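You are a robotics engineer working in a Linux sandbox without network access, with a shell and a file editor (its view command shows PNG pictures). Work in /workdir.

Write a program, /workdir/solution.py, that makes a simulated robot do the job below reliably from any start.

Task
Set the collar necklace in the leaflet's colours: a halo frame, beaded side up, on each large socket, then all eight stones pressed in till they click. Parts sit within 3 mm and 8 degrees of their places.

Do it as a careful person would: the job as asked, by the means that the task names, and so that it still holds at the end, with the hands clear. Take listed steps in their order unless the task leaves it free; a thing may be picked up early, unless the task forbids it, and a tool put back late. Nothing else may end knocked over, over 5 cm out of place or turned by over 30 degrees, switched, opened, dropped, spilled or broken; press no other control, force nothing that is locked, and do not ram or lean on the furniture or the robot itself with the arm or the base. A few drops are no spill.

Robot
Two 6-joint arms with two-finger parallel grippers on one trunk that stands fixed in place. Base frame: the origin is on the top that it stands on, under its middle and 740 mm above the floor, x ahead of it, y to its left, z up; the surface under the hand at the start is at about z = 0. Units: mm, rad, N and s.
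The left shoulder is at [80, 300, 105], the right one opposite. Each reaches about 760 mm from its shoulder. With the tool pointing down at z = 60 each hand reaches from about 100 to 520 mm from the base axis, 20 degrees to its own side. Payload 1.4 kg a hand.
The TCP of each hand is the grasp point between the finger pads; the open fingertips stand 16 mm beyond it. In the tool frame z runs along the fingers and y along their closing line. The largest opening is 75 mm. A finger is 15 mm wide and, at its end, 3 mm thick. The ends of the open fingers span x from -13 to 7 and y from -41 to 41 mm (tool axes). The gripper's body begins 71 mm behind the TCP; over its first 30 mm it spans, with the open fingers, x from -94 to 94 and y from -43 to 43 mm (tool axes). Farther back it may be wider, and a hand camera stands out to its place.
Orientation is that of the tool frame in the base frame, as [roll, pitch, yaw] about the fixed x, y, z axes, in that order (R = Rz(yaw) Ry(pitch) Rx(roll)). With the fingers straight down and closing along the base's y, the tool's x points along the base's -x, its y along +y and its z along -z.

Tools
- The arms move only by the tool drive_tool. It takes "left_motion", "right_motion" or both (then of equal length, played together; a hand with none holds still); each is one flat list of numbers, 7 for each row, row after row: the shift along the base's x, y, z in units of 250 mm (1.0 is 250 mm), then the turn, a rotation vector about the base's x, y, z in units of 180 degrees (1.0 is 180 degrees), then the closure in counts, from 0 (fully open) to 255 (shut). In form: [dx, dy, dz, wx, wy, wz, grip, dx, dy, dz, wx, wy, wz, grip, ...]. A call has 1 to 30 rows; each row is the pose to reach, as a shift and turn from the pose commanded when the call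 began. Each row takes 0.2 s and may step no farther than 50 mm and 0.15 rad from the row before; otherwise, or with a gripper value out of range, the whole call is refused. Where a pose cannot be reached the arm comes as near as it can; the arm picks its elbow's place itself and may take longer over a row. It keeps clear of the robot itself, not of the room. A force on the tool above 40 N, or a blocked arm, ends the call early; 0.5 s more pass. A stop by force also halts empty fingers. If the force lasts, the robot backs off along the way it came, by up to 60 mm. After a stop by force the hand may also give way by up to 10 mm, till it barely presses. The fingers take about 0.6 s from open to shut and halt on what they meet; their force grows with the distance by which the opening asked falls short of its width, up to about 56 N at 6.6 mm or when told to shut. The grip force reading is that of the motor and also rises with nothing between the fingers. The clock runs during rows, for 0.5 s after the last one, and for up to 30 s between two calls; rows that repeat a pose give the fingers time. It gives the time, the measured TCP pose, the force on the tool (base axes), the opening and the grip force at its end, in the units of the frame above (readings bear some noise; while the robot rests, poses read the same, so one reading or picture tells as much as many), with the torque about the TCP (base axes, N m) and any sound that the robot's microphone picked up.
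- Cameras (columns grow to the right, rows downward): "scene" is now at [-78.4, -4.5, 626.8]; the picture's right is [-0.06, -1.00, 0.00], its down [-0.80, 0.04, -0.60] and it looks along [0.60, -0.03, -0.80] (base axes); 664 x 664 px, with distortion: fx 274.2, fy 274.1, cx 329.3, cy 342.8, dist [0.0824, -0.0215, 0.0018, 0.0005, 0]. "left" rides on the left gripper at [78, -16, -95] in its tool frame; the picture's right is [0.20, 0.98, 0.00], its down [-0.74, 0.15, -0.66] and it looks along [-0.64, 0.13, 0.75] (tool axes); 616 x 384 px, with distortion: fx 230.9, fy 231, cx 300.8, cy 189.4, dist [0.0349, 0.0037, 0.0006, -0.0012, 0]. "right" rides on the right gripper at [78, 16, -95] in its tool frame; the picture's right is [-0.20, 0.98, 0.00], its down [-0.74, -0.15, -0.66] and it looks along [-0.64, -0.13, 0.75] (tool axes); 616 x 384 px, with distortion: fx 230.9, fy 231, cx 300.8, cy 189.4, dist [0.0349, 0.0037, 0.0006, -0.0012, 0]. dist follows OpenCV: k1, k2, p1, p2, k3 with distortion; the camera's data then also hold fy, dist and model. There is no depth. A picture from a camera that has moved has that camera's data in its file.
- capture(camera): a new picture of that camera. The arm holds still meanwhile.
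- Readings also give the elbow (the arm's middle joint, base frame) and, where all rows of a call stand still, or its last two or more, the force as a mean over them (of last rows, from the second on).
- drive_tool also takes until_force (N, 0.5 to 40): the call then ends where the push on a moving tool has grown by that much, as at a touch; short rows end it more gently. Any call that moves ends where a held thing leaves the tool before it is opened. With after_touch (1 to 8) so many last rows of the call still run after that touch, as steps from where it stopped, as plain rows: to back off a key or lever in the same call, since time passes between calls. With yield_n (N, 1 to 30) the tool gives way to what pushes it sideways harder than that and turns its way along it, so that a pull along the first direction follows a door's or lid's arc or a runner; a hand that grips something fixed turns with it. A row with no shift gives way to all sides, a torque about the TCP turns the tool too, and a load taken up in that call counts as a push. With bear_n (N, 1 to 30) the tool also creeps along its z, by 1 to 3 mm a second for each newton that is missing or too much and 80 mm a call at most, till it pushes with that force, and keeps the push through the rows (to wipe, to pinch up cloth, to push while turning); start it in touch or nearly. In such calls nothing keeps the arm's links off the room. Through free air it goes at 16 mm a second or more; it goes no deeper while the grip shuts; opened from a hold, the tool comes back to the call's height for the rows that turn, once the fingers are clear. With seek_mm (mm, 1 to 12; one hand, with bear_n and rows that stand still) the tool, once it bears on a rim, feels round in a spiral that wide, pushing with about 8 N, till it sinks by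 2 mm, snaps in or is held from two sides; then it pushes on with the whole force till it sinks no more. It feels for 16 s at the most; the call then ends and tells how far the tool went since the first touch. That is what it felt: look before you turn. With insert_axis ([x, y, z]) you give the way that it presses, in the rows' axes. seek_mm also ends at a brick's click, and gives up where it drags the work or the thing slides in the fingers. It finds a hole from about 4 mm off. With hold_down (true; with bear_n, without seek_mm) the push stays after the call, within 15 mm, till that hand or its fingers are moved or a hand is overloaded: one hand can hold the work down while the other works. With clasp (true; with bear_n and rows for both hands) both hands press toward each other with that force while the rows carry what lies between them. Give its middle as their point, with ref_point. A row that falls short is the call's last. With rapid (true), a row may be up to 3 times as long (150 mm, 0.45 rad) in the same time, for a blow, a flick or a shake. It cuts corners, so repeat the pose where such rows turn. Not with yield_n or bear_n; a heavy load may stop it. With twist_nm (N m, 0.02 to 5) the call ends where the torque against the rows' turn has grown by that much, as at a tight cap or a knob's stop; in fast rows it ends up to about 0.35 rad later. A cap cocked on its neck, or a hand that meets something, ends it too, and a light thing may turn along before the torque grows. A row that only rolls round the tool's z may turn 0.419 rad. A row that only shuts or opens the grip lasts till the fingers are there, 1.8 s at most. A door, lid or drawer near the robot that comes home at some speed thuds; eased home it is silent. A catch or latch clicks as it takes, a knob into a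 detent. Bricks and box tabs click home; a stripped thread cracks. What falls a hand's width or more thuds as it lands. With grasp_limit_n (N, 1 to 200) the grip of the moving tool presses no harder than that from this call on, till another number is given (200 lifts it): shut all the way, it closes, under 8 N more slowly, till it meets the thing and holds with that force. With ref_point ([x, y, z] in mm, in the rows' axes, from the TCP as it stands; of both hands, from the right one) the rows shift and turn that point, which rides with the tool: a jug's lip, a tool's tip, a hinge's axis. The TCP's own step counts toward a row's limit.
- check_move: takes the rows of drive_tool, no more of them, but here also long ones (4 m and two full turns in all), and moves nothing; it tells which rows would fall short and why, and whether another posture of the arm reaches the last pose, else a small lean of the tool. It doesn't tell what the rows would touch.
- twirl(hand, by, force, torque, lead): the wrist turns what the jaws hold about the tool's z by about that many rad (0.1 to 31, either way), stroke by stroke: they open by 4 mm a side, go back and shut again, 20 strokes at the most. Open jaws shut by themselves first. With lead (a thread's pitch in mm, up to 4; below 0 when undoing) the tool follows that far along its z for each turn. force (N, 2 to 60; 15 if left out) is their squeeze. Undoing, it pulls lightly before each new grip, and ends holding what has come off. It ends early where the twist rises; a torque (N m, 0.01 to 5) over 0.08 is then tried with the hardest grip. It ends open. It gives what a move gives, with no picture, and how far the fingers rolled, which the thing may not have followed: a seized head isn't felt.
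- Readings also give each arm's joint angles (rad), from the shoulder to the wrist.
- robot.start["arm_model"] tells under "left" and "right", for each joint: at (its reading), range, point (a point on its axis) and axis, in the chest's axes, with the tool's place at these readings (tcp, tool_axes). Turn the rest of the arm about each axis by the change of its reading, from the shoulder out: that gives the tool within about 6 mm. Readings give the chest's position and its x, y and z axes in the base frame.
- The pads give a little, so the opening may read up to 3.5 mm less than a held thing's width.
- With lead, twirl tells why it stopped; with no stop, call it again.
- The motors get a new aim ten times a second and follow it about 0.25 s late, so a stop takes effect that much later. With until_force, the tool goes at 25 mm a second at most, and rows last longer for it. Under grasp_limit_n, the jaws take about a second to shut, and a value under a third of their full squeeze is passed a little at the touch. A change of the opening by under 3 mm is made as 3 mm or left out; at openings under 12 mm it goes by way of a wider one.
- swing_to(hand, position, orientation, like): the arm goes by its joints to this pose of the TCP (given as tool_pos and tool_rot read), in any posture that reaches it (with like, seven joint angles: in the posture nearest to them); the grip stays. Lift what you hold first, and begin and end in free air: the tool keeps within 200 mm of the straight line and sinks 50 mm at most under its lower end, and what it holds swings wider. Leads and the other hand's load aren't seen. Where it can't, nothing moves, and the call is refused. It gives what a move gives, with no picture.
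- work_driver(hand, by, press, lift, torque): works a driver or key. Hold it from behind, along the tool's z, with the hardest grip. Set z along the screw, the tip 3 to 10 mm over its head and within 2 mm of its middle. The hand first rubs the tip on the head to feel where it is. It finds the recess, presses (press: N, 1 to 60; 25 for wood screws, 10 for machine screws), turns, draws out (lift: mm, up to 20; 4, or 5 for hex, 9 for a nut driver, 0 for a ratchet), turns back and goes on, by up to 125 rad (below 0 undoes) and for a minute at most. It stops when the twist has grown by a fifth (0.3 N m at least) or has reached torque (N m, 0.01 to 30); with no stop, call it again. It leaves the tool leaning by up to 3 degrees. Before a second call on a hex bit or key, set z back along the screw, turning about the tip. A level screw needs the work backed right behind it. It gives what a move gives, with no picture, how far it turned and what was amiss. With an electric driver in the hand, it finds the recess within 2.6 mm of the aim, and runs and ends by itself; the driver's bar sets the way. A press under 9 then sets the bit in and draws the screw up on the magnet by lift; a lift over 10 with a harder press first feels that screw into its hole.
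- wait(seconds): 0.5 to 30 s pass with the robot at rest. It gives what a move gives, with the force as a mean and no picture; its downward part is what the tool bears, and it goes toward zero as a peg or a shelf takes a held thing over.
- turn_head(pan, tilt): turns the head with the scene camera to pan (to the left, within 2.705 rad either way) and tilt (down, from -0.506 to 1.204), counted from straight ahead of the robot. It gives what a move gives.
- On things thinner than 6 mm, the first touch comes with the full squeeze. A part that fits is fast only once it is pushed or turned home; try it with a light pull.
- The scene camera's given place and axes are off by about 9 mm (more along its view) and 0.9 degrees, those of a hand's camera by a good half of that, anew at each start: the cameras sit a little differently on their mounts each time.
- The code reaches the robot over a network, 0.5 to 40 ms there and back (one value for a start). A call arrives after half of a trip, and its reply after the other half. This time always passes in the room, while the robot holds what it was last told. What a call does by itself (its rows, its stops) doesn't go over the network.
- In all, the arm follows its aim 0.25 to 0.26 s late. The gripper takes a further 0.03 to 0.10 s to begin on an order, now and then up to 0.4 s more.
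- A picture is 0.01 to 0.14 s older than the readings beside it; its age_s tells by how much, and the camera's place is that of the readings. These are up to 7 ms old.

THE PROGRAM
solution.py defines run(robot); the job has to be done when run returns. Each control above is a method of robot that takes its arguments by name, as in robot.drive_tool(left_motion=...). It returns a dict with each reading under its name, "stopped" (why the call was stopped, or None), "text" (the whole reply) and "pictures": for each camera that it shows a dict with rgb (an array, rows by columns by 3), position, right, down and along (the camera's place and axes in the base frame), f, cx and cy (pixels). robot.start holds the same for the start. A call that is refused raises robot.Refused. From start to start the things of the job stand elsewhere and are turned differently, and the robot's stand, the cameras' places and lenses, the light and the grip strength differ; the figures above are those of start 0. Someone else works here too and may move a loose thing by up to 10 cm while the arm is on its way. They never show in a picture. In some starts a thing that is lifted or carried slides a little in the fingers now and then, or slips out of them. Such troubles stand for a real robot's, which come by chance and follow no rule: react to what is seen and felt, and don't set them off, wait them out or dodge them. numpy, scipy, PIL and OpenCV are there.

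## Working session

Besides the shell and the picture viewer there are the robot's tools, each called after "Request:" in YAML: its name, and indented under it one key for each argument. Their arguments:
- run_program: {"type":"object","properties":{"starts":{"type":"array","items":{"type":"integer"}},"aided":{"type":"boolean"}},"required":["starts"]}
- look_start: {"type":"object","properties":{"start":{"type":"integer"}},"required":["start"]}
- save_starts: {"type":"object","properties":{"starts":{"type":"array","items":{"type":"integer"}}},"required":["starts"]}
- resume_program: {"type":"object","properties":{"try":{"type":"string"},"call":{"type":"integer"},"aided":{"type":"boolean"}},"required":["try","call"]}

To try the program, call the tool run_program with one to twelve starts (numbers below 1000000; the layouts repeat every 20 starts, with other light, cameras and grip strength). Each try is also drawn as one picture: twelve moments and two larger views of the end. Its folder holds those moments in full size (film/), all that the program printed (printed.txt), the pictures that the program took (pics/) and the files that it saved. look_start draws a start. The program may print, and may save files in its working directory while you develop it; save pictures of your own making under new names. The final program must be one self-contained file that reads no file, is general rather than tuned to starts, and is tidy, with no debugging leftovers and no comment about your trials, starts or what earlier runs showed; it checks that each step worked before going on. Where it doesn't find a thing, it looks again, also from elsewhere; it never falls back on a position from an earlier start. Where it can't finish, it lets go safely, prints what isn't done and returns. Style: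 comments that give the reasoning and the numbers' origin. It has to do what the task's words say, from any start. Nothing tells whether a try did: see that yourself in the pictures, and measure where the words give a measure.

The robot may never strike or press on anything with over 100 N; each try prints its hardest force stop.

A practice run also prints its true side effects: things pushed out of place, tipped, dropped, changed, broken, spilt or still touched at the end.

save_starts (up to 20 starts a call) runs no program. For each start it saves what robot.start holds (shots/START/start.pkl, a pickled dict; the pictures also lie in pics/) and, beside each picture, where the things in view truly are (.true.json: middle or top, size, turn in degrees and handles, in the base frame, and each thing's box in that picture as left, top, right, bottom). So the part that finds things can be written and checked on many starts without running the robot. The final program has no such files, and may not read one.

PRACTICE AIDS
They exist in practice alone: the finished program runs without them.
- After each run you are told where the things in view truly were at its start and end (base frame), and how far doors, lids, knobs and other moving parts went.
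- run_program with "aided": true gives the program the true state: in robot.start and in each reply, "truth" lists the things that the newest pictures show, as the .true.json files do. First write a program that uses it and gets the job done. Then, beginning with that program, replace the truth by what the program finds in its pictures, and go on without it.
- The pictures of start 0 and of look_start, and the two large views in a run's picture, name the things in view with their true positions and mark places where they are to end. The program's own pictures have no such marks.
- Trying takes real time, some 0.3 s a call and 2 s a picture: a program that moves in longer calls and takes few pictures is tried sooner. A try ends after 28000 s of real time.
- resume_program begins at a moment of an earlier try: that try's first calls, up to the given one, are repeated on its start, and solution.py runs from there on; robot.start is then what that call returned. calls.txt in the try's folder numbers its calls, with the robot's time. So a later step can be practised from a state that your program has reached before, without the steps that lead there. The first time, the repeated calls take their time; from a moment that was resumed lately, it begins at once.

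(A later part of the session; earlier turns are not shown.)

```bash
cd /workdir; ls -la runs/003_start0 runs/003_start0/pics | head -70; head -50 runs/003_start0/printed.txt; cat runs/003_start0/calls.txt | head -10 | cut -c1-300
```

```text
runs/003_start0:
total 15312
drwxr-xr-x 4 agent agent     4096 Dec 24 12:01 .
drwxr-xr-x 4 agent agent     4096 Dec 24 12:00 ..
-rw-r--r-- 1 agent agent      582 Jan  1  1970 calls.txt
drwxr-xr-x 2 agent agent     4096 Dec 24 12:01 film
-rw-r--r-- 1 agent agent   819853 Jan  1  1970 film.png
-rw-r--r-- 1 agent agent 14826404 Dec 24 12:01 log.pkl
drwxr-xr-x 2 agent agent     4096 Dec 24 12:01 pics
-rw-r--r-- 1 agent agent     3414 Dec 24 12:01 printed.txt
-rw-r--r-- 1 agent agent     2454 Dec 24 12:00 solution.py

runs/003_start0/pics:
total 5812
drwxr-xr-x 2 agent agent   4096 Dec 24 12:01 .
drwxr-xr-x 4 agent agent   4096 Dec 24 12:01 ..
-rw-r--r-- 1 agent agent    273 Jan  1  1970 000_left.json
-rw-r--r-- 1 agent agent 341718 Jan  1  1970 000_left.png
-rw-r--r-- 1 agent agent    274 Jan  1  1970 000_right.json
-rw-r--r-- 1 agent agent 274987 Jan  1  1970 000_right.png
-rw-r--r-- 1 agent agent    271 Jan  1  1970 000_scene.json
-rw-r--r-- 1 agent agent 571015 Jan  1  1970 000_scene.png
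-rw-r--r-- 1 agent agent    275 Jan  1  1970 002_right.json
-rw-r--r-- 1 agent agent 277341 Jan  1  1970 002_right.png
-rw-r--r-- 1 agent agent    273 Jan  1  1970 004_right.json
-rw-r--r-- 1 agent agent 274904 Jan  1  1970 004_right.png
-rw-r--r-- 1 agent agent    273 Jan  1  1970 006_right.json
-rw-r--r-- 1 agent agent 270054 Jan  1  1970 006_right.png
-rw-r--r-- 1 agent agent    272 Jan  1  1970 009_right.json
-rw-r--r-- 1 agent agent 269198 Jan  1  1970 009_right.png
-rw-r--r-- 1 agent agent    273 Jan  1  1970 011_right.json
-rw-r--r-- 1 agent agent 269701 Jan  1  1970 011_right.png
-rw-r--r-- 1 agent agent    272 Jan  1  1970 013_right.json
-rw-r--r-- 1 agent agent 267280 Jan  1  1970 013_right.png
-rw-r--r-- 1 agent agent    273 Jan  1  1970 016_right.json
-rw-r--r-- 1 agent agent 265612 Jan  1  1970 016_right.png
-rw-r--r-- 1 agent agent    273 Jan  1  1970 018_right.json
-rw-r--r-- 1 agent agent 267292 Jan  1  1970 018_right.png
-rw-r--r-- 1 agent agent    275 Jan  1  1970 020_right.json
-rw-r--r-- 1 agent agent 270644 Jan  1  1970 020_right.png
-rw-r--r-- 1 agent agent    271 Jan  1  1970 022_right.json
-rw-r--r-- 1 agent agent 270043 Jan  1  1970 022_right.png
-rw-r--r-- 1 agent agent    271 Jan  1  1970 025_right.json
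-rw-r--r-- 1 agent agent 272667 Jan  1  1970 025_right.png
-rw-r--r-- 1 agent agent    271 Jan  1  1970 027_right.json
-rw-r--r-- 1 agent agent 279647 Jan  1  1970 027_right.png
-rw-r--r-- 1 agent agent    274 Jan  1  1970 029_right.json
-rw-r--r-- 1 agent agent 280383 Jan  1  1970 029_right.png
-rw-r--r-- 1 agent agent    274 Jan  1  1970 032_right.json
-rw-r--r-- 1 agent agent 265920 Jan  1  1970 032_right.png
-rw-r--r-- 1 agent agent    272 Jan  1  1970 034_right.json
-rw-r--r-- 1 agent agent 267593 Jan  1  1970 034_right.png
-rw-r--r-- 1 agent agent    270 Jan  1  1970 035_scene.json
-rw-r--r-- 1 agent agent 569469 Jan  1  1970 035_scene.png
/workdir/runs/003_start0 ['Refused', 'start']
{'name': 'gold halo frame', 'centre': [337.0, 33.0, 17.0], 'size': [30.0, 30.0, 3.0], 'yaw': -90.0, 'tilt': 0, 'foot_top_z': [15.0, 18.0]}
right cmd [ 283. -102.  110.] err [-0.1 -0.3 -1.4] [0.3 0.9 0.3] F [2.6, 0.9, 0.3] w 75.0 None [] 0.5 2.4
time_s: 2.4
left_tool_pos: [396.6, 294.8, 112.7]
left_tool_rot: [-3.133, -0.017, 3.141]
left_contact_force: [0.8, -0.6, -0.4]
left_wrist_torque: [-0.03, 0.03, 0.0]
left_grip_width: 75.0
left_gripper_force: 0.0
left_joint angles: [0.009, 0.442, 0.0, 1.335, 1.382, 1.562, 0.009]
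left_elbow: [193.0, 299.0, 344.1]
right_tool_pos: [282.9, -102.3, 108.6]
right_tool_rot: [3.136, -0.015, -3.136]
right_contact_force: [2.6, 0.9, 0.3]
right_wrist_torque: [0.01, 0.01, 0.01]
right_grip_width: 75.0
right_gripper_force: 0.0
right_joint angles: [0.632, 0.241, 0.0, 1.623, 1.288, 1.557, 0.627]
right_elbow: [126.9, -250.8, 360.8]
right joints allow a turn about the tool's z of: [1.396, -2.793]
chest position: [0.1, 0.0, 105.0]
chest axes: [[1.0, 0.0, 0.0], [0.0, 1.0, 0.0], [0.0, 0.0, 1.0]]
head pan, tilt: [-0.056, 0.927]
dict_keys(['stopped', 'text', 'time_s', 'left_tool_pos', 'left_tool_rot', 'left_contact_force', 'left_wrist_torque', 'left_grip_width', 'left_gripper_force', 'left_joint angles', 'left_elbow', 'right_tool_pos', 'right_tool_rot', 'right_contact_force', 'right_wrist_torque', 'right_grip_width', 'right_gripper_force', 'right_joint angles', 'right_elbow', "right joints allow a turn about the tool's z of", 'chest position', 'chest axes', 'head pan, tilt', 'truth', 'pictures'])
cap 0.58 None
taken
dict_keys(['stopped', 'text', 'taken', 'truth', 'pictures'])
right cmd [ 283. -102.   70.] err [0.8 0.8 5.2] [ 0.9 -0.2  0.2] F [2.3, 1.1, 2.2] w 75.0 None [] 0.24 3.5
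cap 0.45 None
right cmd [ 283. -102.   45.] err [0.8 1.1 4.5] [ 0.7 -0.2 -0. ] F [1.1, -0.9, 2.7] w 75.0 None [] 0.22 4.4
cap 0.33 None
right cmd [ 333. -102.   45.] err [-2.9  1.9  0.7] [ 0.6 -0.2 -0.3] F [-4.3, -2.1, -0.5] w 75.0 None [] 0.25 5.6
cap 0.5 None
right cmd [ 333. -102.   45.] err [-2.2  1.9  1.2] [ 0.6 -0.2  0. ] F [-2.7, -1.8, -0.6] w 0.0 None [] 0.37 7.5
cap 0.33 None
right cmd [ 333. -102.   45.] err [-2.2  1.9  1.2] [ 0.6 -0.2  0. ] F [-2.4, -0.5, 0.9] w 22.1 None [] 0.31 9.2
cap 0.33 None
right cmd [ 333. -102.   45.] err [-2.1  1.9  1.2] [ 0.6 -0.2  0. ] F [-2.7, -1.3, -0.5] w 40.0 None [] 0.33 11.0
cap 0.5 None
right cmd [ 283. -102.   45.] err [ 0.4 -0.4 -1.1] [0.1 0.6 0.1] F [2.7, 1.4, -0.3] w 75.0 None [] 0.34 12.7
cap 0.32 None
right cmd [ 223. -102.   45.] err [ 0.6  0.  -0.3] [0.1 0.6 0.1] F [2.2, 1.6, 1.1] w 75.0 None [] 0.24 13.8
cap 0.39 None
right cmd [ 253. -102.   50.] err [ 0.4  0.1 -0.5] [-0.3  0.7 -0.1] F [2.1, 2.5, -0.9] w 75.0 None [] 0.36 15.6
cap 0.33 None
right cmd [ 253. -102.   45.] err [ 0.4 -0.4 -1.3] [-0.5  0.7  0.2] F [1.6, 1.7, 0.6] w 75.0 None [] 0.28 16.9
cap 0.53 None
right cmd [ 353. -232.   50.] err [-4.5 -1.4 -4.1] [-0.3  0.6 -0. ] F [-3.3, 0.2, -1.1] w 75.0 None [] 0.39 18.8
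cap 0.34 None
1 2.4 s drive_tool
2 2.4 s capture
3 3.5 s drive_tool
4 3.5 s capture
5 4.4 s drive_tool
6 4.4 s capture
7 5.6 s drive_tool
8 5.6 s capture
9 7.5 s drive_tool
10 7.5 s capture
```

View /workdir/runs/003_start0/film.png

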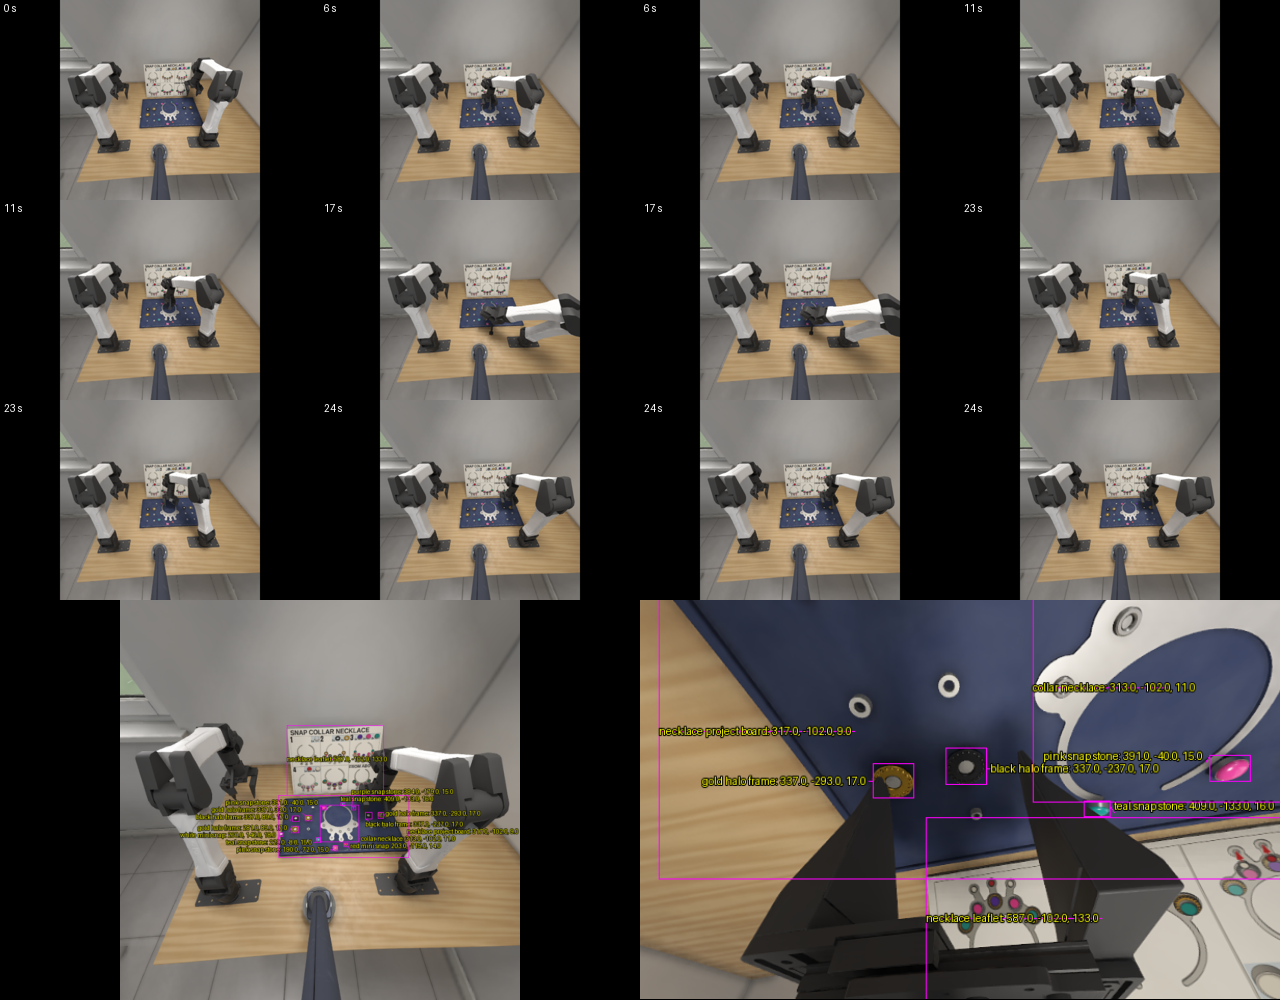

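```bash
cd /workdir; cat > dev/mont.py <<'EOF'
import sys,cv2,numpy as np
# usage: mont.py out cols scale files...
out,cols,sc=sys.argv[1],int(sys.argv[2]),float(sys.argv[3])
ims=[]
for f in sys.argv[4:]:
    im=cv2.imread(f)
    if 'left' in f or 'right' in f: im=im[::-1,::-1]
    im=cv2.resize(im,None,fx=sc,fy=sc,interpolation=cv2.INTER_CUBIC if sc>1 else cv2.INTER_AREA)
    cv2.putText(im,f.split('/')[-1],(5,15),0,.5,(0,255,255),1)
    ims.append(im)
H=max(i.shape[0] for i in ims);W=max(i.shape[1] for i in ims)
ims=[cv2.copyMakeBorder(i,0,H-i.shape[0],0,W-i.shape[1],0) for i in ims]
while len(ims)%cols: ims.append(np.zeros_like(ims[0]))
cv2.imwrite(out,np.vstack([np.hstack(ims[i:i+cols]) for i in range(0,len(ims),cols)]))
EOF
P=runs/003_start0/pics; python3 dev/mont.py /tmp/a.png 2 1.5 $P/002_right.png $P/006_right.png $P/011_right.png $P/013_right.png $P/020_right.png $P/025_right.png
python3 -c "
import cv2
im=cv2.imread('$P/025_right.png')[::-1,::-1]
cv2.imwrite('/tmp/b.png',cv2.resize(im[120:384,130:500],None,fx=4,fy=4,interpolation=cv2.INTER_CUBIC))"
```

```text
(no output)
```

View /tmp/a.png

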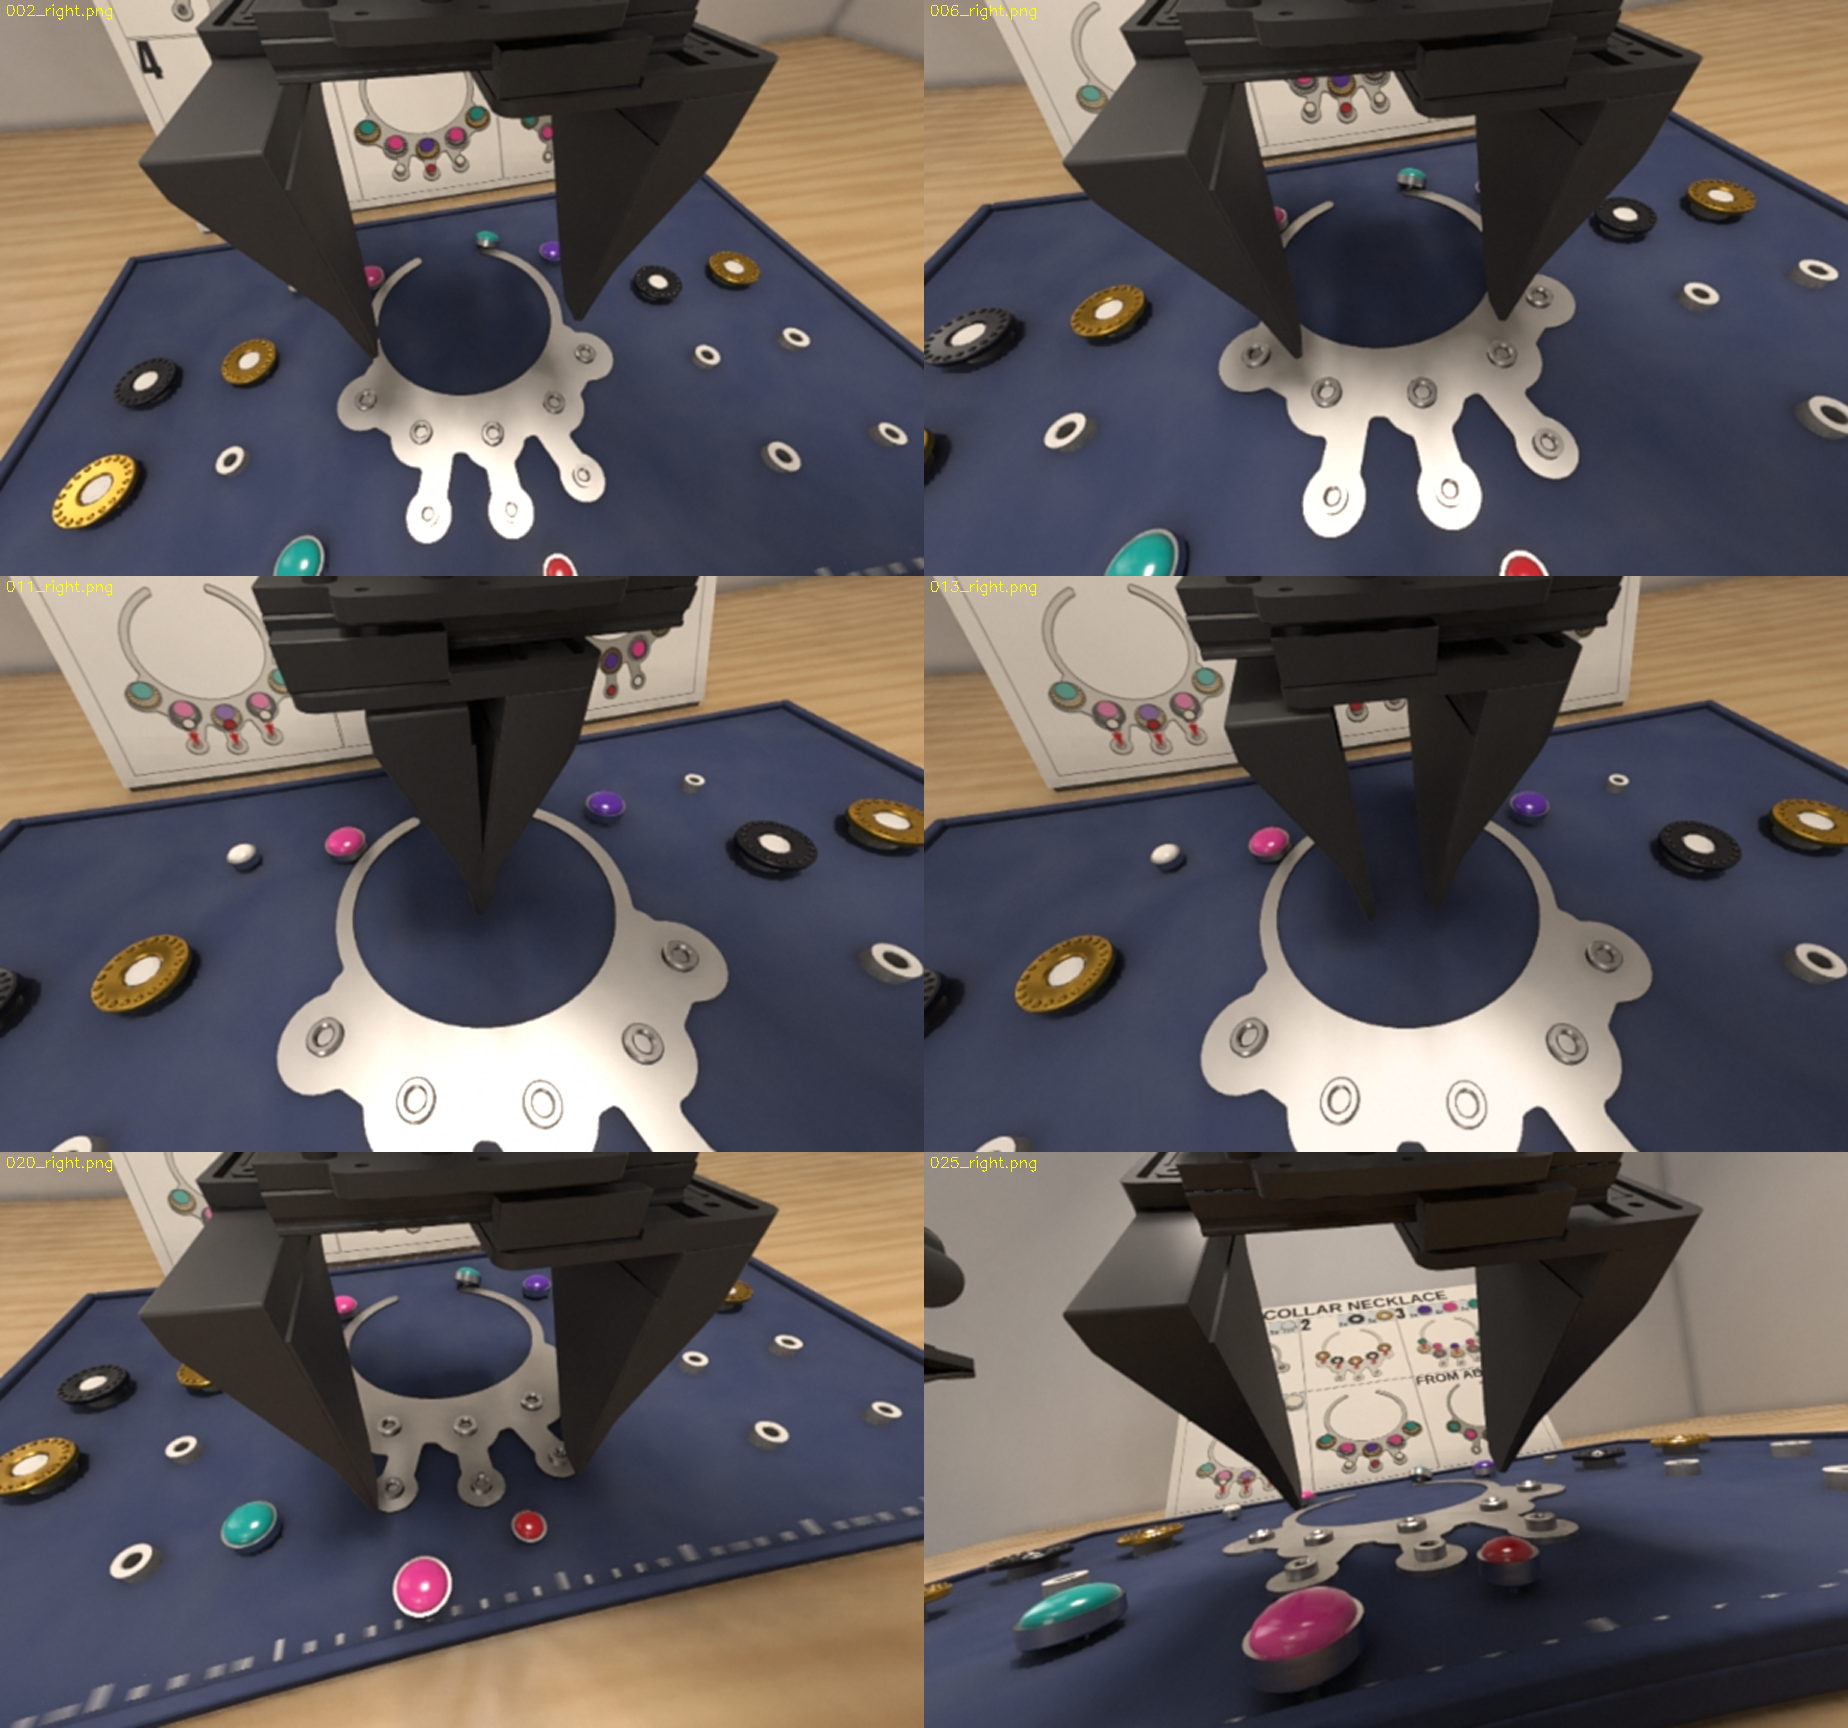

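View /tmp/b.png

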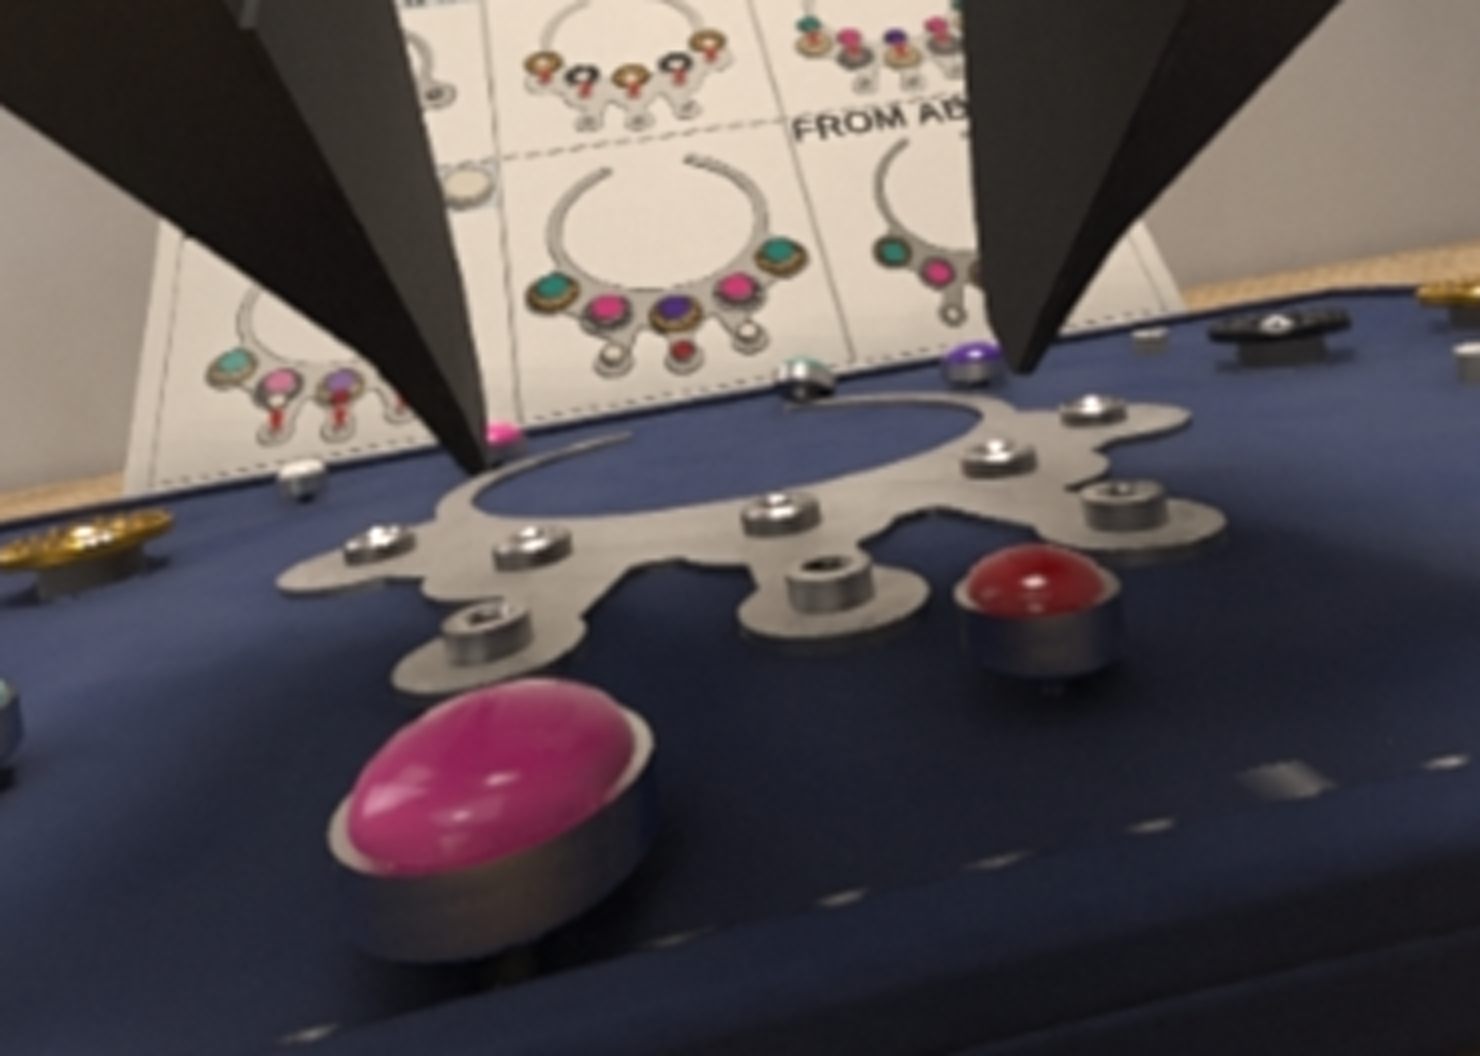

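```bash
cd /workdir; cat > solution.py <<'EOF'
import numpy as np, pickle, time, os
from scipy.spatial.transform import Rotation as Ro
LOG=[]
def rec(tag,r):
    LOG.append((tag,r)); return r
def Rdown(yaw=0,pitch=0,roll=0):
    return Ro.from_euler('z',yaw).as_matrix()@Ro.from_euler('y',pitch).as_matrix()@Ro.from_euler('x',roll).as_matrix()@np.diag([-1.,1,-1])
class Arm:
    def __init__(s,robot,h):
        s.r=robot;s.h=h
        s.p=np.array(robot.start[h+'_tool_pos']);s.R=Ro.from_euler('xyz',robot.start[h+'_tool_rot']).as_matrix();s.g=0
    def go(s,p,R=None,g=None,step=30,hold=1,**kw):
        R=s.R if R is None else R; g=s.g if g is None else g
        d=np.array(p)-s.p; w=Ro.from_matrix(R@s.R.T).as_rotvec()
        n=int(max(1,np.ceil(np.linalg.norm(d)/step),np.ceil(np.linalg.norm(w)/.13)))
        rows=[]
        for i in list(range(1,n+1))+[n]*hold:
            rows+=list(d*i/n/250)+list(w*i/n/np.pi)+[g]
        r=s.r.drive_tool(**{s.h+'_motion':[float(x) for x in rows]},**kw)
        s.p=np.array(p,float);s.R=R;s.g=g
        Rm=Ro.from_euler('xyz',r[s.h+'_tool_rot']).as_matrix()
        print(s.h,'cmd',s.p.round(1),'err',np.round(np.array(r[s.h+'_tool_pos'])-s.p,1),np.round(np.degrees(Ro.from_matrix(Rm@R.T).as_rotvec()),1),'F',r[s.h+'_contact_force'],'w',r[s.h+'_grip_width'],r['stopped'],r['time_s'])
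        r['cmd']=(s.h,s.p,s.R,s.g)
        return rec('go',r)
    def cap(s):
        r=s.r.capture(camera=s.h);return rec('cap',r)
def run(robot):
    T=robot.start['truth']
    c=np.array([t['centre'] for t in T if 'collar' in t['name']][0])*[1,1,0]
    rng=np.random.default_rng(int(c[0]+c[1]+1000))
    for h,sg in (('right',-1),('left',1)):
        A=Arm(robot,h);home=A.p.copy()
        A.go([c[0]-40,home[1],125],Rdown());A.cap()
        for k in range(26):
            p=c+[rng.uniform(-110,60),sg*rng.uniform(-80,150),rng.uniform(50,110) if k%2 else 52]
            A.go(p,Rdown(rng.uniform(-1,1)*1.0-sg*.4,rng.uniform(-.2,.35) if k%3==0 else 0),g=int(rng.choice([0,0,100,150,180,210,255])),hold=3);A.cap()
        A.go(c+[-30,0,55],Rdown(),g=150);A.cap()
        p=A.p.copy()
        for ax in range(3):
            for d in [1,2,3,4,5,6,7,8,9,10,8,6,4,2,0,-2,-4,-6,-8,-4,0]:
                A.go(p+np.eye(3)[ax]*d,hold=0)
                if d%4==0: A.cap()
        A.go(p+[0,0,60]);A.go([300,sg*330,125],Rdown(),g=0)
    rec('scene',robot.capture(camera='scene'))
    pickle.dump((robot.start,LOG),open('log.pkl','wb'))
EOF
```

```text
(no output)
```

Request:
run_program:
  starts: [8,13,5]
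  aided: true

```text
start 8: the program ran to its end; ended at 232 s after 297 calls; force stops 0; side effects: none; picture: runs/004_start8/film.png
truly, at the start (base frame, mm): gold halo frame middle [387.0, 83.0, 17.0], turned -90.0 degrees; black halo frame middle [387.0, 139.0, 17.0], turned -90.0 degrees; gold halo frame middle [387.0, -243.0, 17.0], turned -90.0 degrees; black halo frame middle [387.0, -187.0, 17.0], turned -90.0 degrees; gold halo frame middle [331.0, 139.0, 17.0], turned -90.0 degrees; teal snap stone middle [484.0, -79.0, 15.0], turned 160.0 degrees; pink snap stone middle [507.0, -15.0, 19.0], turned -84.0 degrees; purple snap stone middle [466.0, -194.0, 15.0], turned 176.0 degrees; pink snap stone middle [299.0, -338.0, 7.0], turned 133.0 degrees; teal snap stone middle [290.0, 225.0, 7.0], turned -177.0 degrees; white mini snap middle [175.0, -225.0, 6.0], turned 37.0 degrees; red mini snap middle [263.0, -77.0, 14.0], turned 79.0 degrees; white mini snap middle [460.0, 114.0, 14.0], turned -161.0 degrees; necklace project board middle [367.0, -52.0, 9.0], turned -90.0 degrees; collar necklace middle [363.0, -52.0, 11.0], turned -90.0 degrees; necklace leaflet middle [654.0, -53.0, 133.0], turned -90.0 degrees
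truly, at the end (base frame, mm): gold halo frame middle [388.0, 84.0, 17.0], turned -122.0 degrees; black halo frame middle [387.0, 139.0, 17.0], turned -90.0 degrees; gold halo frame middle [387.0, -243.0, 17.0], turned -90.0 degrees; black halo frame middle [387.0, -187.0, 17.0], turned -50.0 degrees; gold halo frame middle [331.0, 139.0, 17.0], turned -90.0 degrees; teal snap stone middle [484.0, -79.0, 15.0], turned 160.0 degrees; pink snap stone middle [507.0, -15.0, 19.0], turned -84.0 degrees; purple snap stone middle [466.0, -194.0, 15.0], turned 176.0 degrees; pink snap stone middle [299.0, -338.0, 7.0], turned 133.0 degrees; teal snap stone middle [290.0, 225.0, 7.0], turned -177.0 degrees; white mini snap middle [175.0, -225.0, 6.0], turned 37.0 degrees; red mini snap middle [263.0, -77.0, 14.0], turned 79.0 degrees; white mini snap middle [460.0, 114.0, 14.0], turned -161.0 degrees; necklace project board middle [367.0, -52.0, 9.0], turned -90.0 degrees; collar necklace middle [332.0, -11.0, 11.0], turned -56.0 degrees
52.  55.] err [-20.7  78.6 -26.6] [-1.4 -2.6 29.8] F [2.2, -3.2, -0.1] w 31.0 None 212.2
left cmd [333. -52.  56.] err [-20.7  78.6 -27.7] [-1.4 -2.6 29.8] F [0.9, -2.5, 0.1] w 31.0 None 212.9
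left cmd [333. -52.  57.] err [-20.6  78.7 -28.6] [-1.4 -2.6 29.8] F [1.2, -1.3, -0.6] w 31.0 None 213.6
left cmd [333. -52.  58.] err [-20.7  78.8 -29.4] [-1.3 -2.6 29.8] F [1.6, -3.4, -0.9] w 31.0 None 214.3
left cmd [333. -52.  59.] err [-21.1  79.5 -30.5] [-1.2 -2.4 29.8] F [-0.9, -0.1, -1.0] w 31.0 None 215.0
left cmd [333. -52.  60.] err [-21.8  80.2 -31.4] [-1.  -2.4 29.9] F [-0.1, 0.2, -2.4] w 31.0 None 215.8
left cmd [333. -52.  61.] err [-21.7  80.2 -31.5] [-1.  -2.2 29.9] F [-1.4, 1.3, -2.4] w 31.0 None 216.5
left cmd [333. -52.  62.] err [-21.7  81.1 -31.7] [-0.8 -2.2 29.9] F [-1.3, -1.0, -2.4] w 31.0 None 217.2
left cmd [333. -52.  63.] err [-21.1  80.5 -31.3] [-0.9 -2.2 29.9] F [0.6, -1.8, -1.1] w 31.0 None 217.9
left cmd [333. -52.  64.] err [-21.5  80.7 -31.6] [-0.9 -2.2 29.9] F [-2.3, 1.0, -3.1] w 31.0 None 218.6
left cmd [333. -52.  65.] err [-21.8  80.7 -31.7] [-0.9 -2.2 29.9] F [1.2, -1.2, -1.3] w 31.0 None 219.3
left cmd [333. -52.  63.] err [-21.6  80.8 -29.7] [-0.9 -2.2 29.9] F [-0.4, -1.0, -1.7] w 31.0 None 220.1
left cmd [333. -52.  61.] err [-21.3  80.3 -27.8] [-1.  -2.2 29.9] F [0.4, 0.3, -0.9] w 31.0 None 220.8
left cmd [333. -52.  59.] err [-19.9  79.2 -25.8] [-1.3 -2.6 29.8] F [0.1, -2.1, 0.4] w 31.0 None 221.5
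left cmd [333. -52.  57.] err [-18.9  78.3 -24.2] [-1.6 -2.7 29.8] F [1.4, -2.0, 0.8] w 31.0 None 222.2
left cmd [333. -52.  55.] err [-18.5  78.  -22.7] [-1.7 -2.7 29.8] F [-1.1, -0.1, 1.3] w 31.0 None 222.9
left cmd [333. -52.  53.] err [-19.   78.1 -22.7] [-1.8 -2.7 29.8] F [1.4, -1.8, 0.7] w 31.0 None 223.7
left cmd [333. -52.  51.] err [-18.6  78.2 -22.1] [-1.8 -2.9 29.8] F [1.7, -1.5, 2.4] w 31.0 None 224.4
left cmd [333. -52.  49.] err [-18.9  78.1 -21. ] [-2.  -2.9 29.9] F [1.5, -1.5, 1.9] w 31.0 None 225.1
left cmd [333. -52.  47.] err [-18.7  77.9 -19.4] [-2.1 -3.  29.8] F [1.4, -1.1, 1.0] w 31.0 None 225.8
left cmd [333. -52.  51.] err [-19.6  76.9 -23.2] [-2.1 -2.9 29.8] F [-1.2, 0.6, -1.2] w 31.0 None 226.5
left cmd [333. -52.  55.] err [-21.6  78.9 -27.3] [-1.4 -2.5 29.7] F [-4.7, 4.5, -2.0] w 31.0 None 227.3
left cmd [333. -52. 115.] err [-20.5  81.  -31. ] [-0.9 -2.2 29.9] F [-2.0, 1.0, -2.6] w 31.0 None 228.4
left cmd [300. 330. 125.] err [-20.7  79.5 -27.6] [-1.1 -3.  30.1] F [-3.3, -2.2, -2.4] w 74.9 None 231.7

start 13: the program ran to its end; ended at 239 s after 297 calls; force stops 0; side effects: none; picture: runs/004_start13/film.png
truly, at the start (base frame, mm): gold halo frame middle [337.0, 133.0, 17.0], turned -90.0 degrees; black halo frame middle [337.0, 189.0, 17.0], turned -90.0 degrees; gold halo frame middle [337.0, -193.0, 17.0], turned -90.0 degrees; black halo frame middle [337.0, -137.0, 17.0], turned -90.0 degrees; gold halo frame middle [281.0, 189.0, 17.0], turned -90.0 degrees; teal snap stone middle [403.0, -112.0, 15.0], turned -101.0 degrees; pink snap stone middle [278.0, -78.0, 15.0], turned -35.0 degrees; purple snap stone middle [442.0, 104.0, 15.0], turned 101.0 degrees; pink snap stone middle [119.0, 116.0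, 7.0], turned 65.0 degrees; teal snap stone middle [137.0, 182.0, 7.0], turned -43.0 degrees; white mini snap middle [224.0, -26.0, 14.0], turned -23.0 degrees; red mini snap middle [197.0, 130.0, 14.0], turned 156.0 degrees; necklace project board middle [317.0, -2.0, 9.0], turned -90.0 degrees; collar necklace middle [313.0, -2.0, 11.0], turned -90.0 degrees; necklace leaflet middle [587.0, -2.0, 133.0], turned -90.0 degrees
truly, at the end (base frame, mm): gold halo frame middle [337.0, 133.0, 17.0], turned -90.0 degrees; black halo frame middle [337.0, 189.0, 17.0], turned -90.0 degrees; gold halo frame middle [337.0, -193.0, 17.0], turned -90.0 degrees; black halo frame middle [337.0, -137.0, 17.0], turned -90.0 degrees; gold halo frame middle [281.0, 189.0, 17.0], turned -90.0 degrees; teal snap stone middle [403.0, -112.0, 15.0], turned -101.0 degrees; pink snap stone middle [278.0, -78.0, 15.0], turned -35.0 degrees; purple snap stone middle [442.0, 104.0, 15.0], turned 101.0 degrees; pink snap stone middle [119.0, 116.0, 7.0], turned 65.0 degrees; teal snap stone middle [137.0, 182.0, 7.0], turned -43.0 degrees; white mini snap middle [224.0, -26.0, 14.0], turned -23.0 degrees; red mini snap middle [197.0, 130.0, 14.0], turned 156.0 degrees; collar necklace middle [313.0, -2.0, 11.0], turned -90.0 degrees; necklace project board middle [317.0, -2.0, 9.0], turned -90.0 degrees; necklace leaflet middle [587.0, -2.0, 133.0], turned -90.0 degrees
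one 218.8
left cmd [283.  -2.  55.] err [-3.6 25.6 -9.5] [-0.7 -0.7  9.8] F [2.3, -2.4, 1.2] w 31.0 None 219.5
left cmd [283.  -2.  56.] err [ -4.1  25.4 -10.6] [-0.5 -0.7  9.8] F [-1.3, 0.8, -0.6] w 31.0 None 220.3
left cmd [283.  -2.  57.] err [ -3.8  25.5 -11.5] [-0.5 -0.7  9.8] F [-0.1, -0.8, -0.2] w 31.0 None 221.0
left cmd [283.  -2.  58.] err [ -3.8  25.8 -12.4] [-0.5 -0.7  9.8] F [0.8, -1.8, -0.4] w 31.0 None 221.8
left cmd [283.  -2.  59.] err [ -4.   26.  -13.3] [-0.4 -0.7  9.8] F [0.6, -0.9, -1.1] w 31.0 None 222.5
left cmd [283.  -2.  60.] err [ -4.5  26.9 -14.3] [-0.2 -0.5  9.8] F [-3.3, 1.2, -1.7] w 31.0 None 223.2
left cmd [283.  -2.  61.] err [ -5.   27.3 -15.1] [-0.2 -0.4  9.8] F [0.3, -0.9, -1.4] w 31.0 None 223.9
left cmd [283.  -2.  62.] err [ -6.   28.  -15.8] [ 0.1 -0.3  9.8] F [-0.8, -0.2, -0.5] w 31.0 None 224.7
left cmd [283.  -2.  63.] err [ -6.2  28.2 -15.9] [ 0.1 -0.2  9.8] F [-0.3, 0.3, -2.5] w 31.0 None 225.4
left cmd [283.  -2.  64.] err [ -5.7  28.1 -15.8] [ 0.1 -0.2  9.8] F [-0.9, 0.7, -2.2] w 31.0 None 226.2
left cmd [283.  -2.  65.] err [ -5.4  27.5 -15.5] [ 0.1 -0.3  9.8] F [-0.7, 0.4, -1.5] w 31.0 None 226.9
left cmd [283.  -2.  63.] err [ -5.1  27.3 -13.6] [ 0.1 -0.3  9.8] F [-1.1, 1.6, -2.0] w 31.0 None 227.6
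left cmd [283.  -2.  61.] err [ -5.   27.2 -11.6] [-0.1 -0.3  9.8] F [0.9, -2.4, 0.1] w 31.0 None 228.4
left cmd [283.  -2.  59.] err [-4.3 26.6 -9.8] [-0.3 -0.5  9.8] F [1.8, -2.0, 0.9] w 31.0 None 229.1
left cmd [283.  -2.  57.] err [-4.2 26.1 -8.3] [-0.3 -0.7  9.8] F [3.8, -2.9, 0.7] w 31.0 None 229.8
left cmd [283.  -2.  55.] err [-4.2 26.3 -8.5] [-0.4 -0.7  9.8] F [1.8, -2.2, 0.1] w 31.0 None 230.6
left cmd [283.  -2.  53.] err [-4.3 26.1 -8.6] [-0.4 -0.7  9.8] F [1.1, -0.1, 1.4] w 31.0 None 231.3
left cmd [283.  -2.  51.] err [-4.3 26.5 -8.4] [-0.5 -0.7  9.8] F [1.4, -2.0, 1.8] w 31.0 None 232.1
left cmd [283.  -2.  49.] err [-4.3 26.8 -8. ] [-0.5 -0.7  9.8] F [2.7, -3.3, 0.4] w 31.0 None 232.8
left cmd [283.  -2.  47.] err [-4.8 26.9 -6.8] [-0.5 -0.7  9.8] F [-0.7, 0.5, 0.8] w 31.0 None 233.5
left cmd [283.  -2.  51.] err [ -5.   27.3 -10.5] [-0.4 -0.7  9.8] F [-0.9, 1.3, -0.9] w 31.0 None 234.3
left cmd [283.  -2.  55.] err [ -5.6  28.3 -13.5] [-0.1 -0.4  9.9] F [-2.9, 1.8, -2.1] w 31.0 None 235.0
left cmd [283.  -2. 115.] err [ -5.   27.  -16.3] [-0.  -0.3  9.7] F [-0.1, 0.5, -2.0] w 31.0 None 236.2
left cmd [300. 330. 125.] err [ -5.5  27.3 -11.2] [ 0.  -0.9 10. ] F [-4.1, -1.8, -2.5] w 74.8 None 239.3

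start 5: the program ran to its end; ended at 232 s after 297 calls; force stops 0; side effects: none; picture: runs/004_start5/film.png
truly, at the start (base frame, mm): gold halo frame middle [387.0, 83.0, 17.0], turned -90.0 degrees; black halo frame middle [387.0, 139.0, 17.0], turned -90.0 degrees; gold halo frame middle [387.0, -243.0, 17.0], turned -90.0 degrees; black halo frame middle [387.0, -187.0, 17.0], turned -90.0 degrees; gold halo frame middle [331.0, 139.0, 17.0], turned -90.0 degrees; teal snap stone middle [454.0, 4.0, 15.0], turned 50.0 degrees; pink snap stone middle [475.0, -115.0, 15.0], turned 14.0 degrees; purple snap stone middle [474.0, -220.0, 15.0], turned -58.0 degrees; pink snap stone middle [279.0, -291.0, 15.0], turned 162.0 degrees; teal snap stone middle [300.0, -176.0, 15.0], turned 82.0 degrees; white mini snap middle [304.0, 227.0, 6.0], turned 170.0 degrees; red mini snap middle [126.0, -154.0, 6.0], turned 172.0 degrees; white mini snap middle [467.0, -260.0, 14.0], turned -12.0 degrees; necklace project board middle [367.0, -52.0, 9.0], turned -90.0 degrees; collar necklace middle [363.0, -52.0, 11.0], turned -90.0 degrees; necklace leaflet middle [637.0, -52.0, 133.0], turned -90.0 degrees
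truly, at the end (base frame, mm): gold halo frame middle [373.0, 97.0, 14.0], turned -84.0 degrees; black halo frame middle [387.0, 139.0, 17.0], turned -90.0 degrees; gold halo frame middle [387.0, -243.0, 17.0], turned -90.0 degrees; black halo frame middle [387.0, -187.0, 17.0], turned -90.0 degrees; gold halo frame middle [330.0, 140.0, 17.0], turned -64.0 degrees; teal snap stone middle [485.0, 33.0, 15.0], turned 78.0 degrees; pink snap stone middle [475.0, -115.0, 15.0], turned 14.0 degrees; purple snap stone middle [474.0, -220.0, 15.0], turned -57.0 degrees; pink snap stone middle [279.0, -291.0, 15.0], turned 162.0 degrees; teal snap stone middle [300.0, -176.0, 15.0], turned 82.0 degrees; white mini snap middle [304.0, 227.0, 6.0], turned 170.0 degrees; red mini snap middle [126.0, -154.0, 6.0], turned 172.0 degrees; white mini snap middle [467.0, -260.0, 14.0], turned -12.0 degrees; necklace project board middle [367.0, -52.0, 9.0], turned -90.0 degrees; collar necklace middle [409.0, -4.0, 11.0], turned -121.0 degrees; necklace leaflet middle [637.0, -52.0, 133.0], turned -90.0 degrees
3. -52.  55.] err [-18.8  76.2 -25.2] [-1.9 -2.8 29.3] F [2.8, -2.7, 0.6] w 31.0 None 212.6
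left cmd [333. -52.  56.] err [-18.9  76.2 -26.2] [-1.9 -2.8 29.3] F [1.3, -3.0, -0.2] w 31.0 None 213.3
left cmd [333. -52.  57.] err [-18.9  76.3 -27.1] [-1.9 -2.8 29.3] F [1.8, -2.0, -0.6] w 31.0 None 214.0
left cmd [333. -52.  58.] err [-19.3  76.4 -28.1] [-1.8 -2.8 29.3] F [1.3, -1.3, -1.3] w 31.0 None 214.7
left cmd [333. -52.  59.] err [-19.4  76.7 -29.1] [-1.7 -2.7 29.3] F [-0.3, 0.1, -0.8] w 31.0 None 215.4
left cmd [333. -52.  60.] err [-20.2  77.1 -29.8] [-1.5 -2.6 29.3] F [1.0, -0.7, -1.1] w 31.0 None 216.2
left cmd [333. -52.  61.] err [-20.7  77.8 -30.9] [-1.4 -2.5 29.3] F [0.9, -0.4, -1.3] w 31.0 None 216.9
left cmd [333. -52.  62.] err [-20.7  77.8 -31.9] [-1.4 -2.5 29.3] F [0.2, -1.5, -0.9] w 31.0 None 217.6
left cmd [333. -52.  63.] err [-21.8  78.6 -32.6] [-1.1 -2.3 29.3] F [-0.2, -0.7, -1.0] w 31.0 None 218.3
left cmd [333. -52.  64.] err [-22.7  79.3 -32.7] [-1.  -2.2 29.2] F [-0.8, 0.4, -2.2] w 31.0 None 219.0
left cmd [333. -52.  65.] err [-21.9  79.1 -32.5] [-1.  -2.2 29.3] F [-0.4, 0.0, -1.6] w 31.0 None 219.8
left cmd [333. -52.  63.] err [-21.6  79.1 -30.7] [-1.1 -2.3 29.3] F [0.2, -0.2, -2.2] w 31.0 None 220.5
left cmd [333. -52.  61.] err [-20.8  78.5 -28.6] [-1.3 -2.4 29.3] F [2.0, -2.9, 0.5] w 31.0 None 221.2
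left cmd [333. -52.  59.] err [-20.4  78.2 -26.6] [-1.4 -2.5 29.3] F [1.0, -2.3, 0.3] w 31.0 None 221.9
left cmd [333. -52.  57.] err [-19.8  77.3 -25. ] [-1.5 -2.6 29.3] F [2.0, -1.6, 0.1] w 31.0 None 222.6
left cmd [333. -52.  55.] err [-19.1  76.3 -24.2] [-1.8 -2.8 29.3] F [-0.5, 0.0, 0.2] w 31.0 None 223.3
left cmd [333. -52.  53.] err [-18.5  76.5 -22.7] [-2.  -2.9 29.3] F [2.8, -2.5, 1.1] w 31.0 None 224.1
left cmd [333. -52.  51.] err [-18.9  76.5 -22.6] [-2.  -2.9 29.3] F [1.8, -2.3, 1.4] w 31.0 None 224.8
left cmd [333. -52.  49.] err [-18.2  75.8 -21.1] [-2.1 -3.  29.2] F [1.4, -0.9, 0.9] w 31.0 None 225.5
left cmd [333. -52.  47.] err [-18.7  76.3 -20.7] [-2.1 -3.  29.3] F [1.0, -1.4, 2.4] w 31.0 None 226.2
left cmd [333. -52.  51.] err [-19.   76.4 -24.3] [-2.1 -3.  29.2] F [0.0, -2.0, 1.1] w 31.0 None 226.9
left cmd [333. -52.  55.] err [-20.8  78.  -28.3] [-1.6 -2.6 29.3] F [-0.8, 1.6, -1.6] w 31.0 None 227.7
left cmd [333. -52. 115.] err [-19.9  77.1 -31.4] [-1.1 -2.4 29.2] F [-0.8, 0.1, -1.6] w 31.0 None 228.8
left cmd [300. 330. 125.] err [-19.9  78.3 -27.1] [-1.1 -3.5 29.2] F [-0.6, -2.8, -1.4] w 74.9 None 232.1
```

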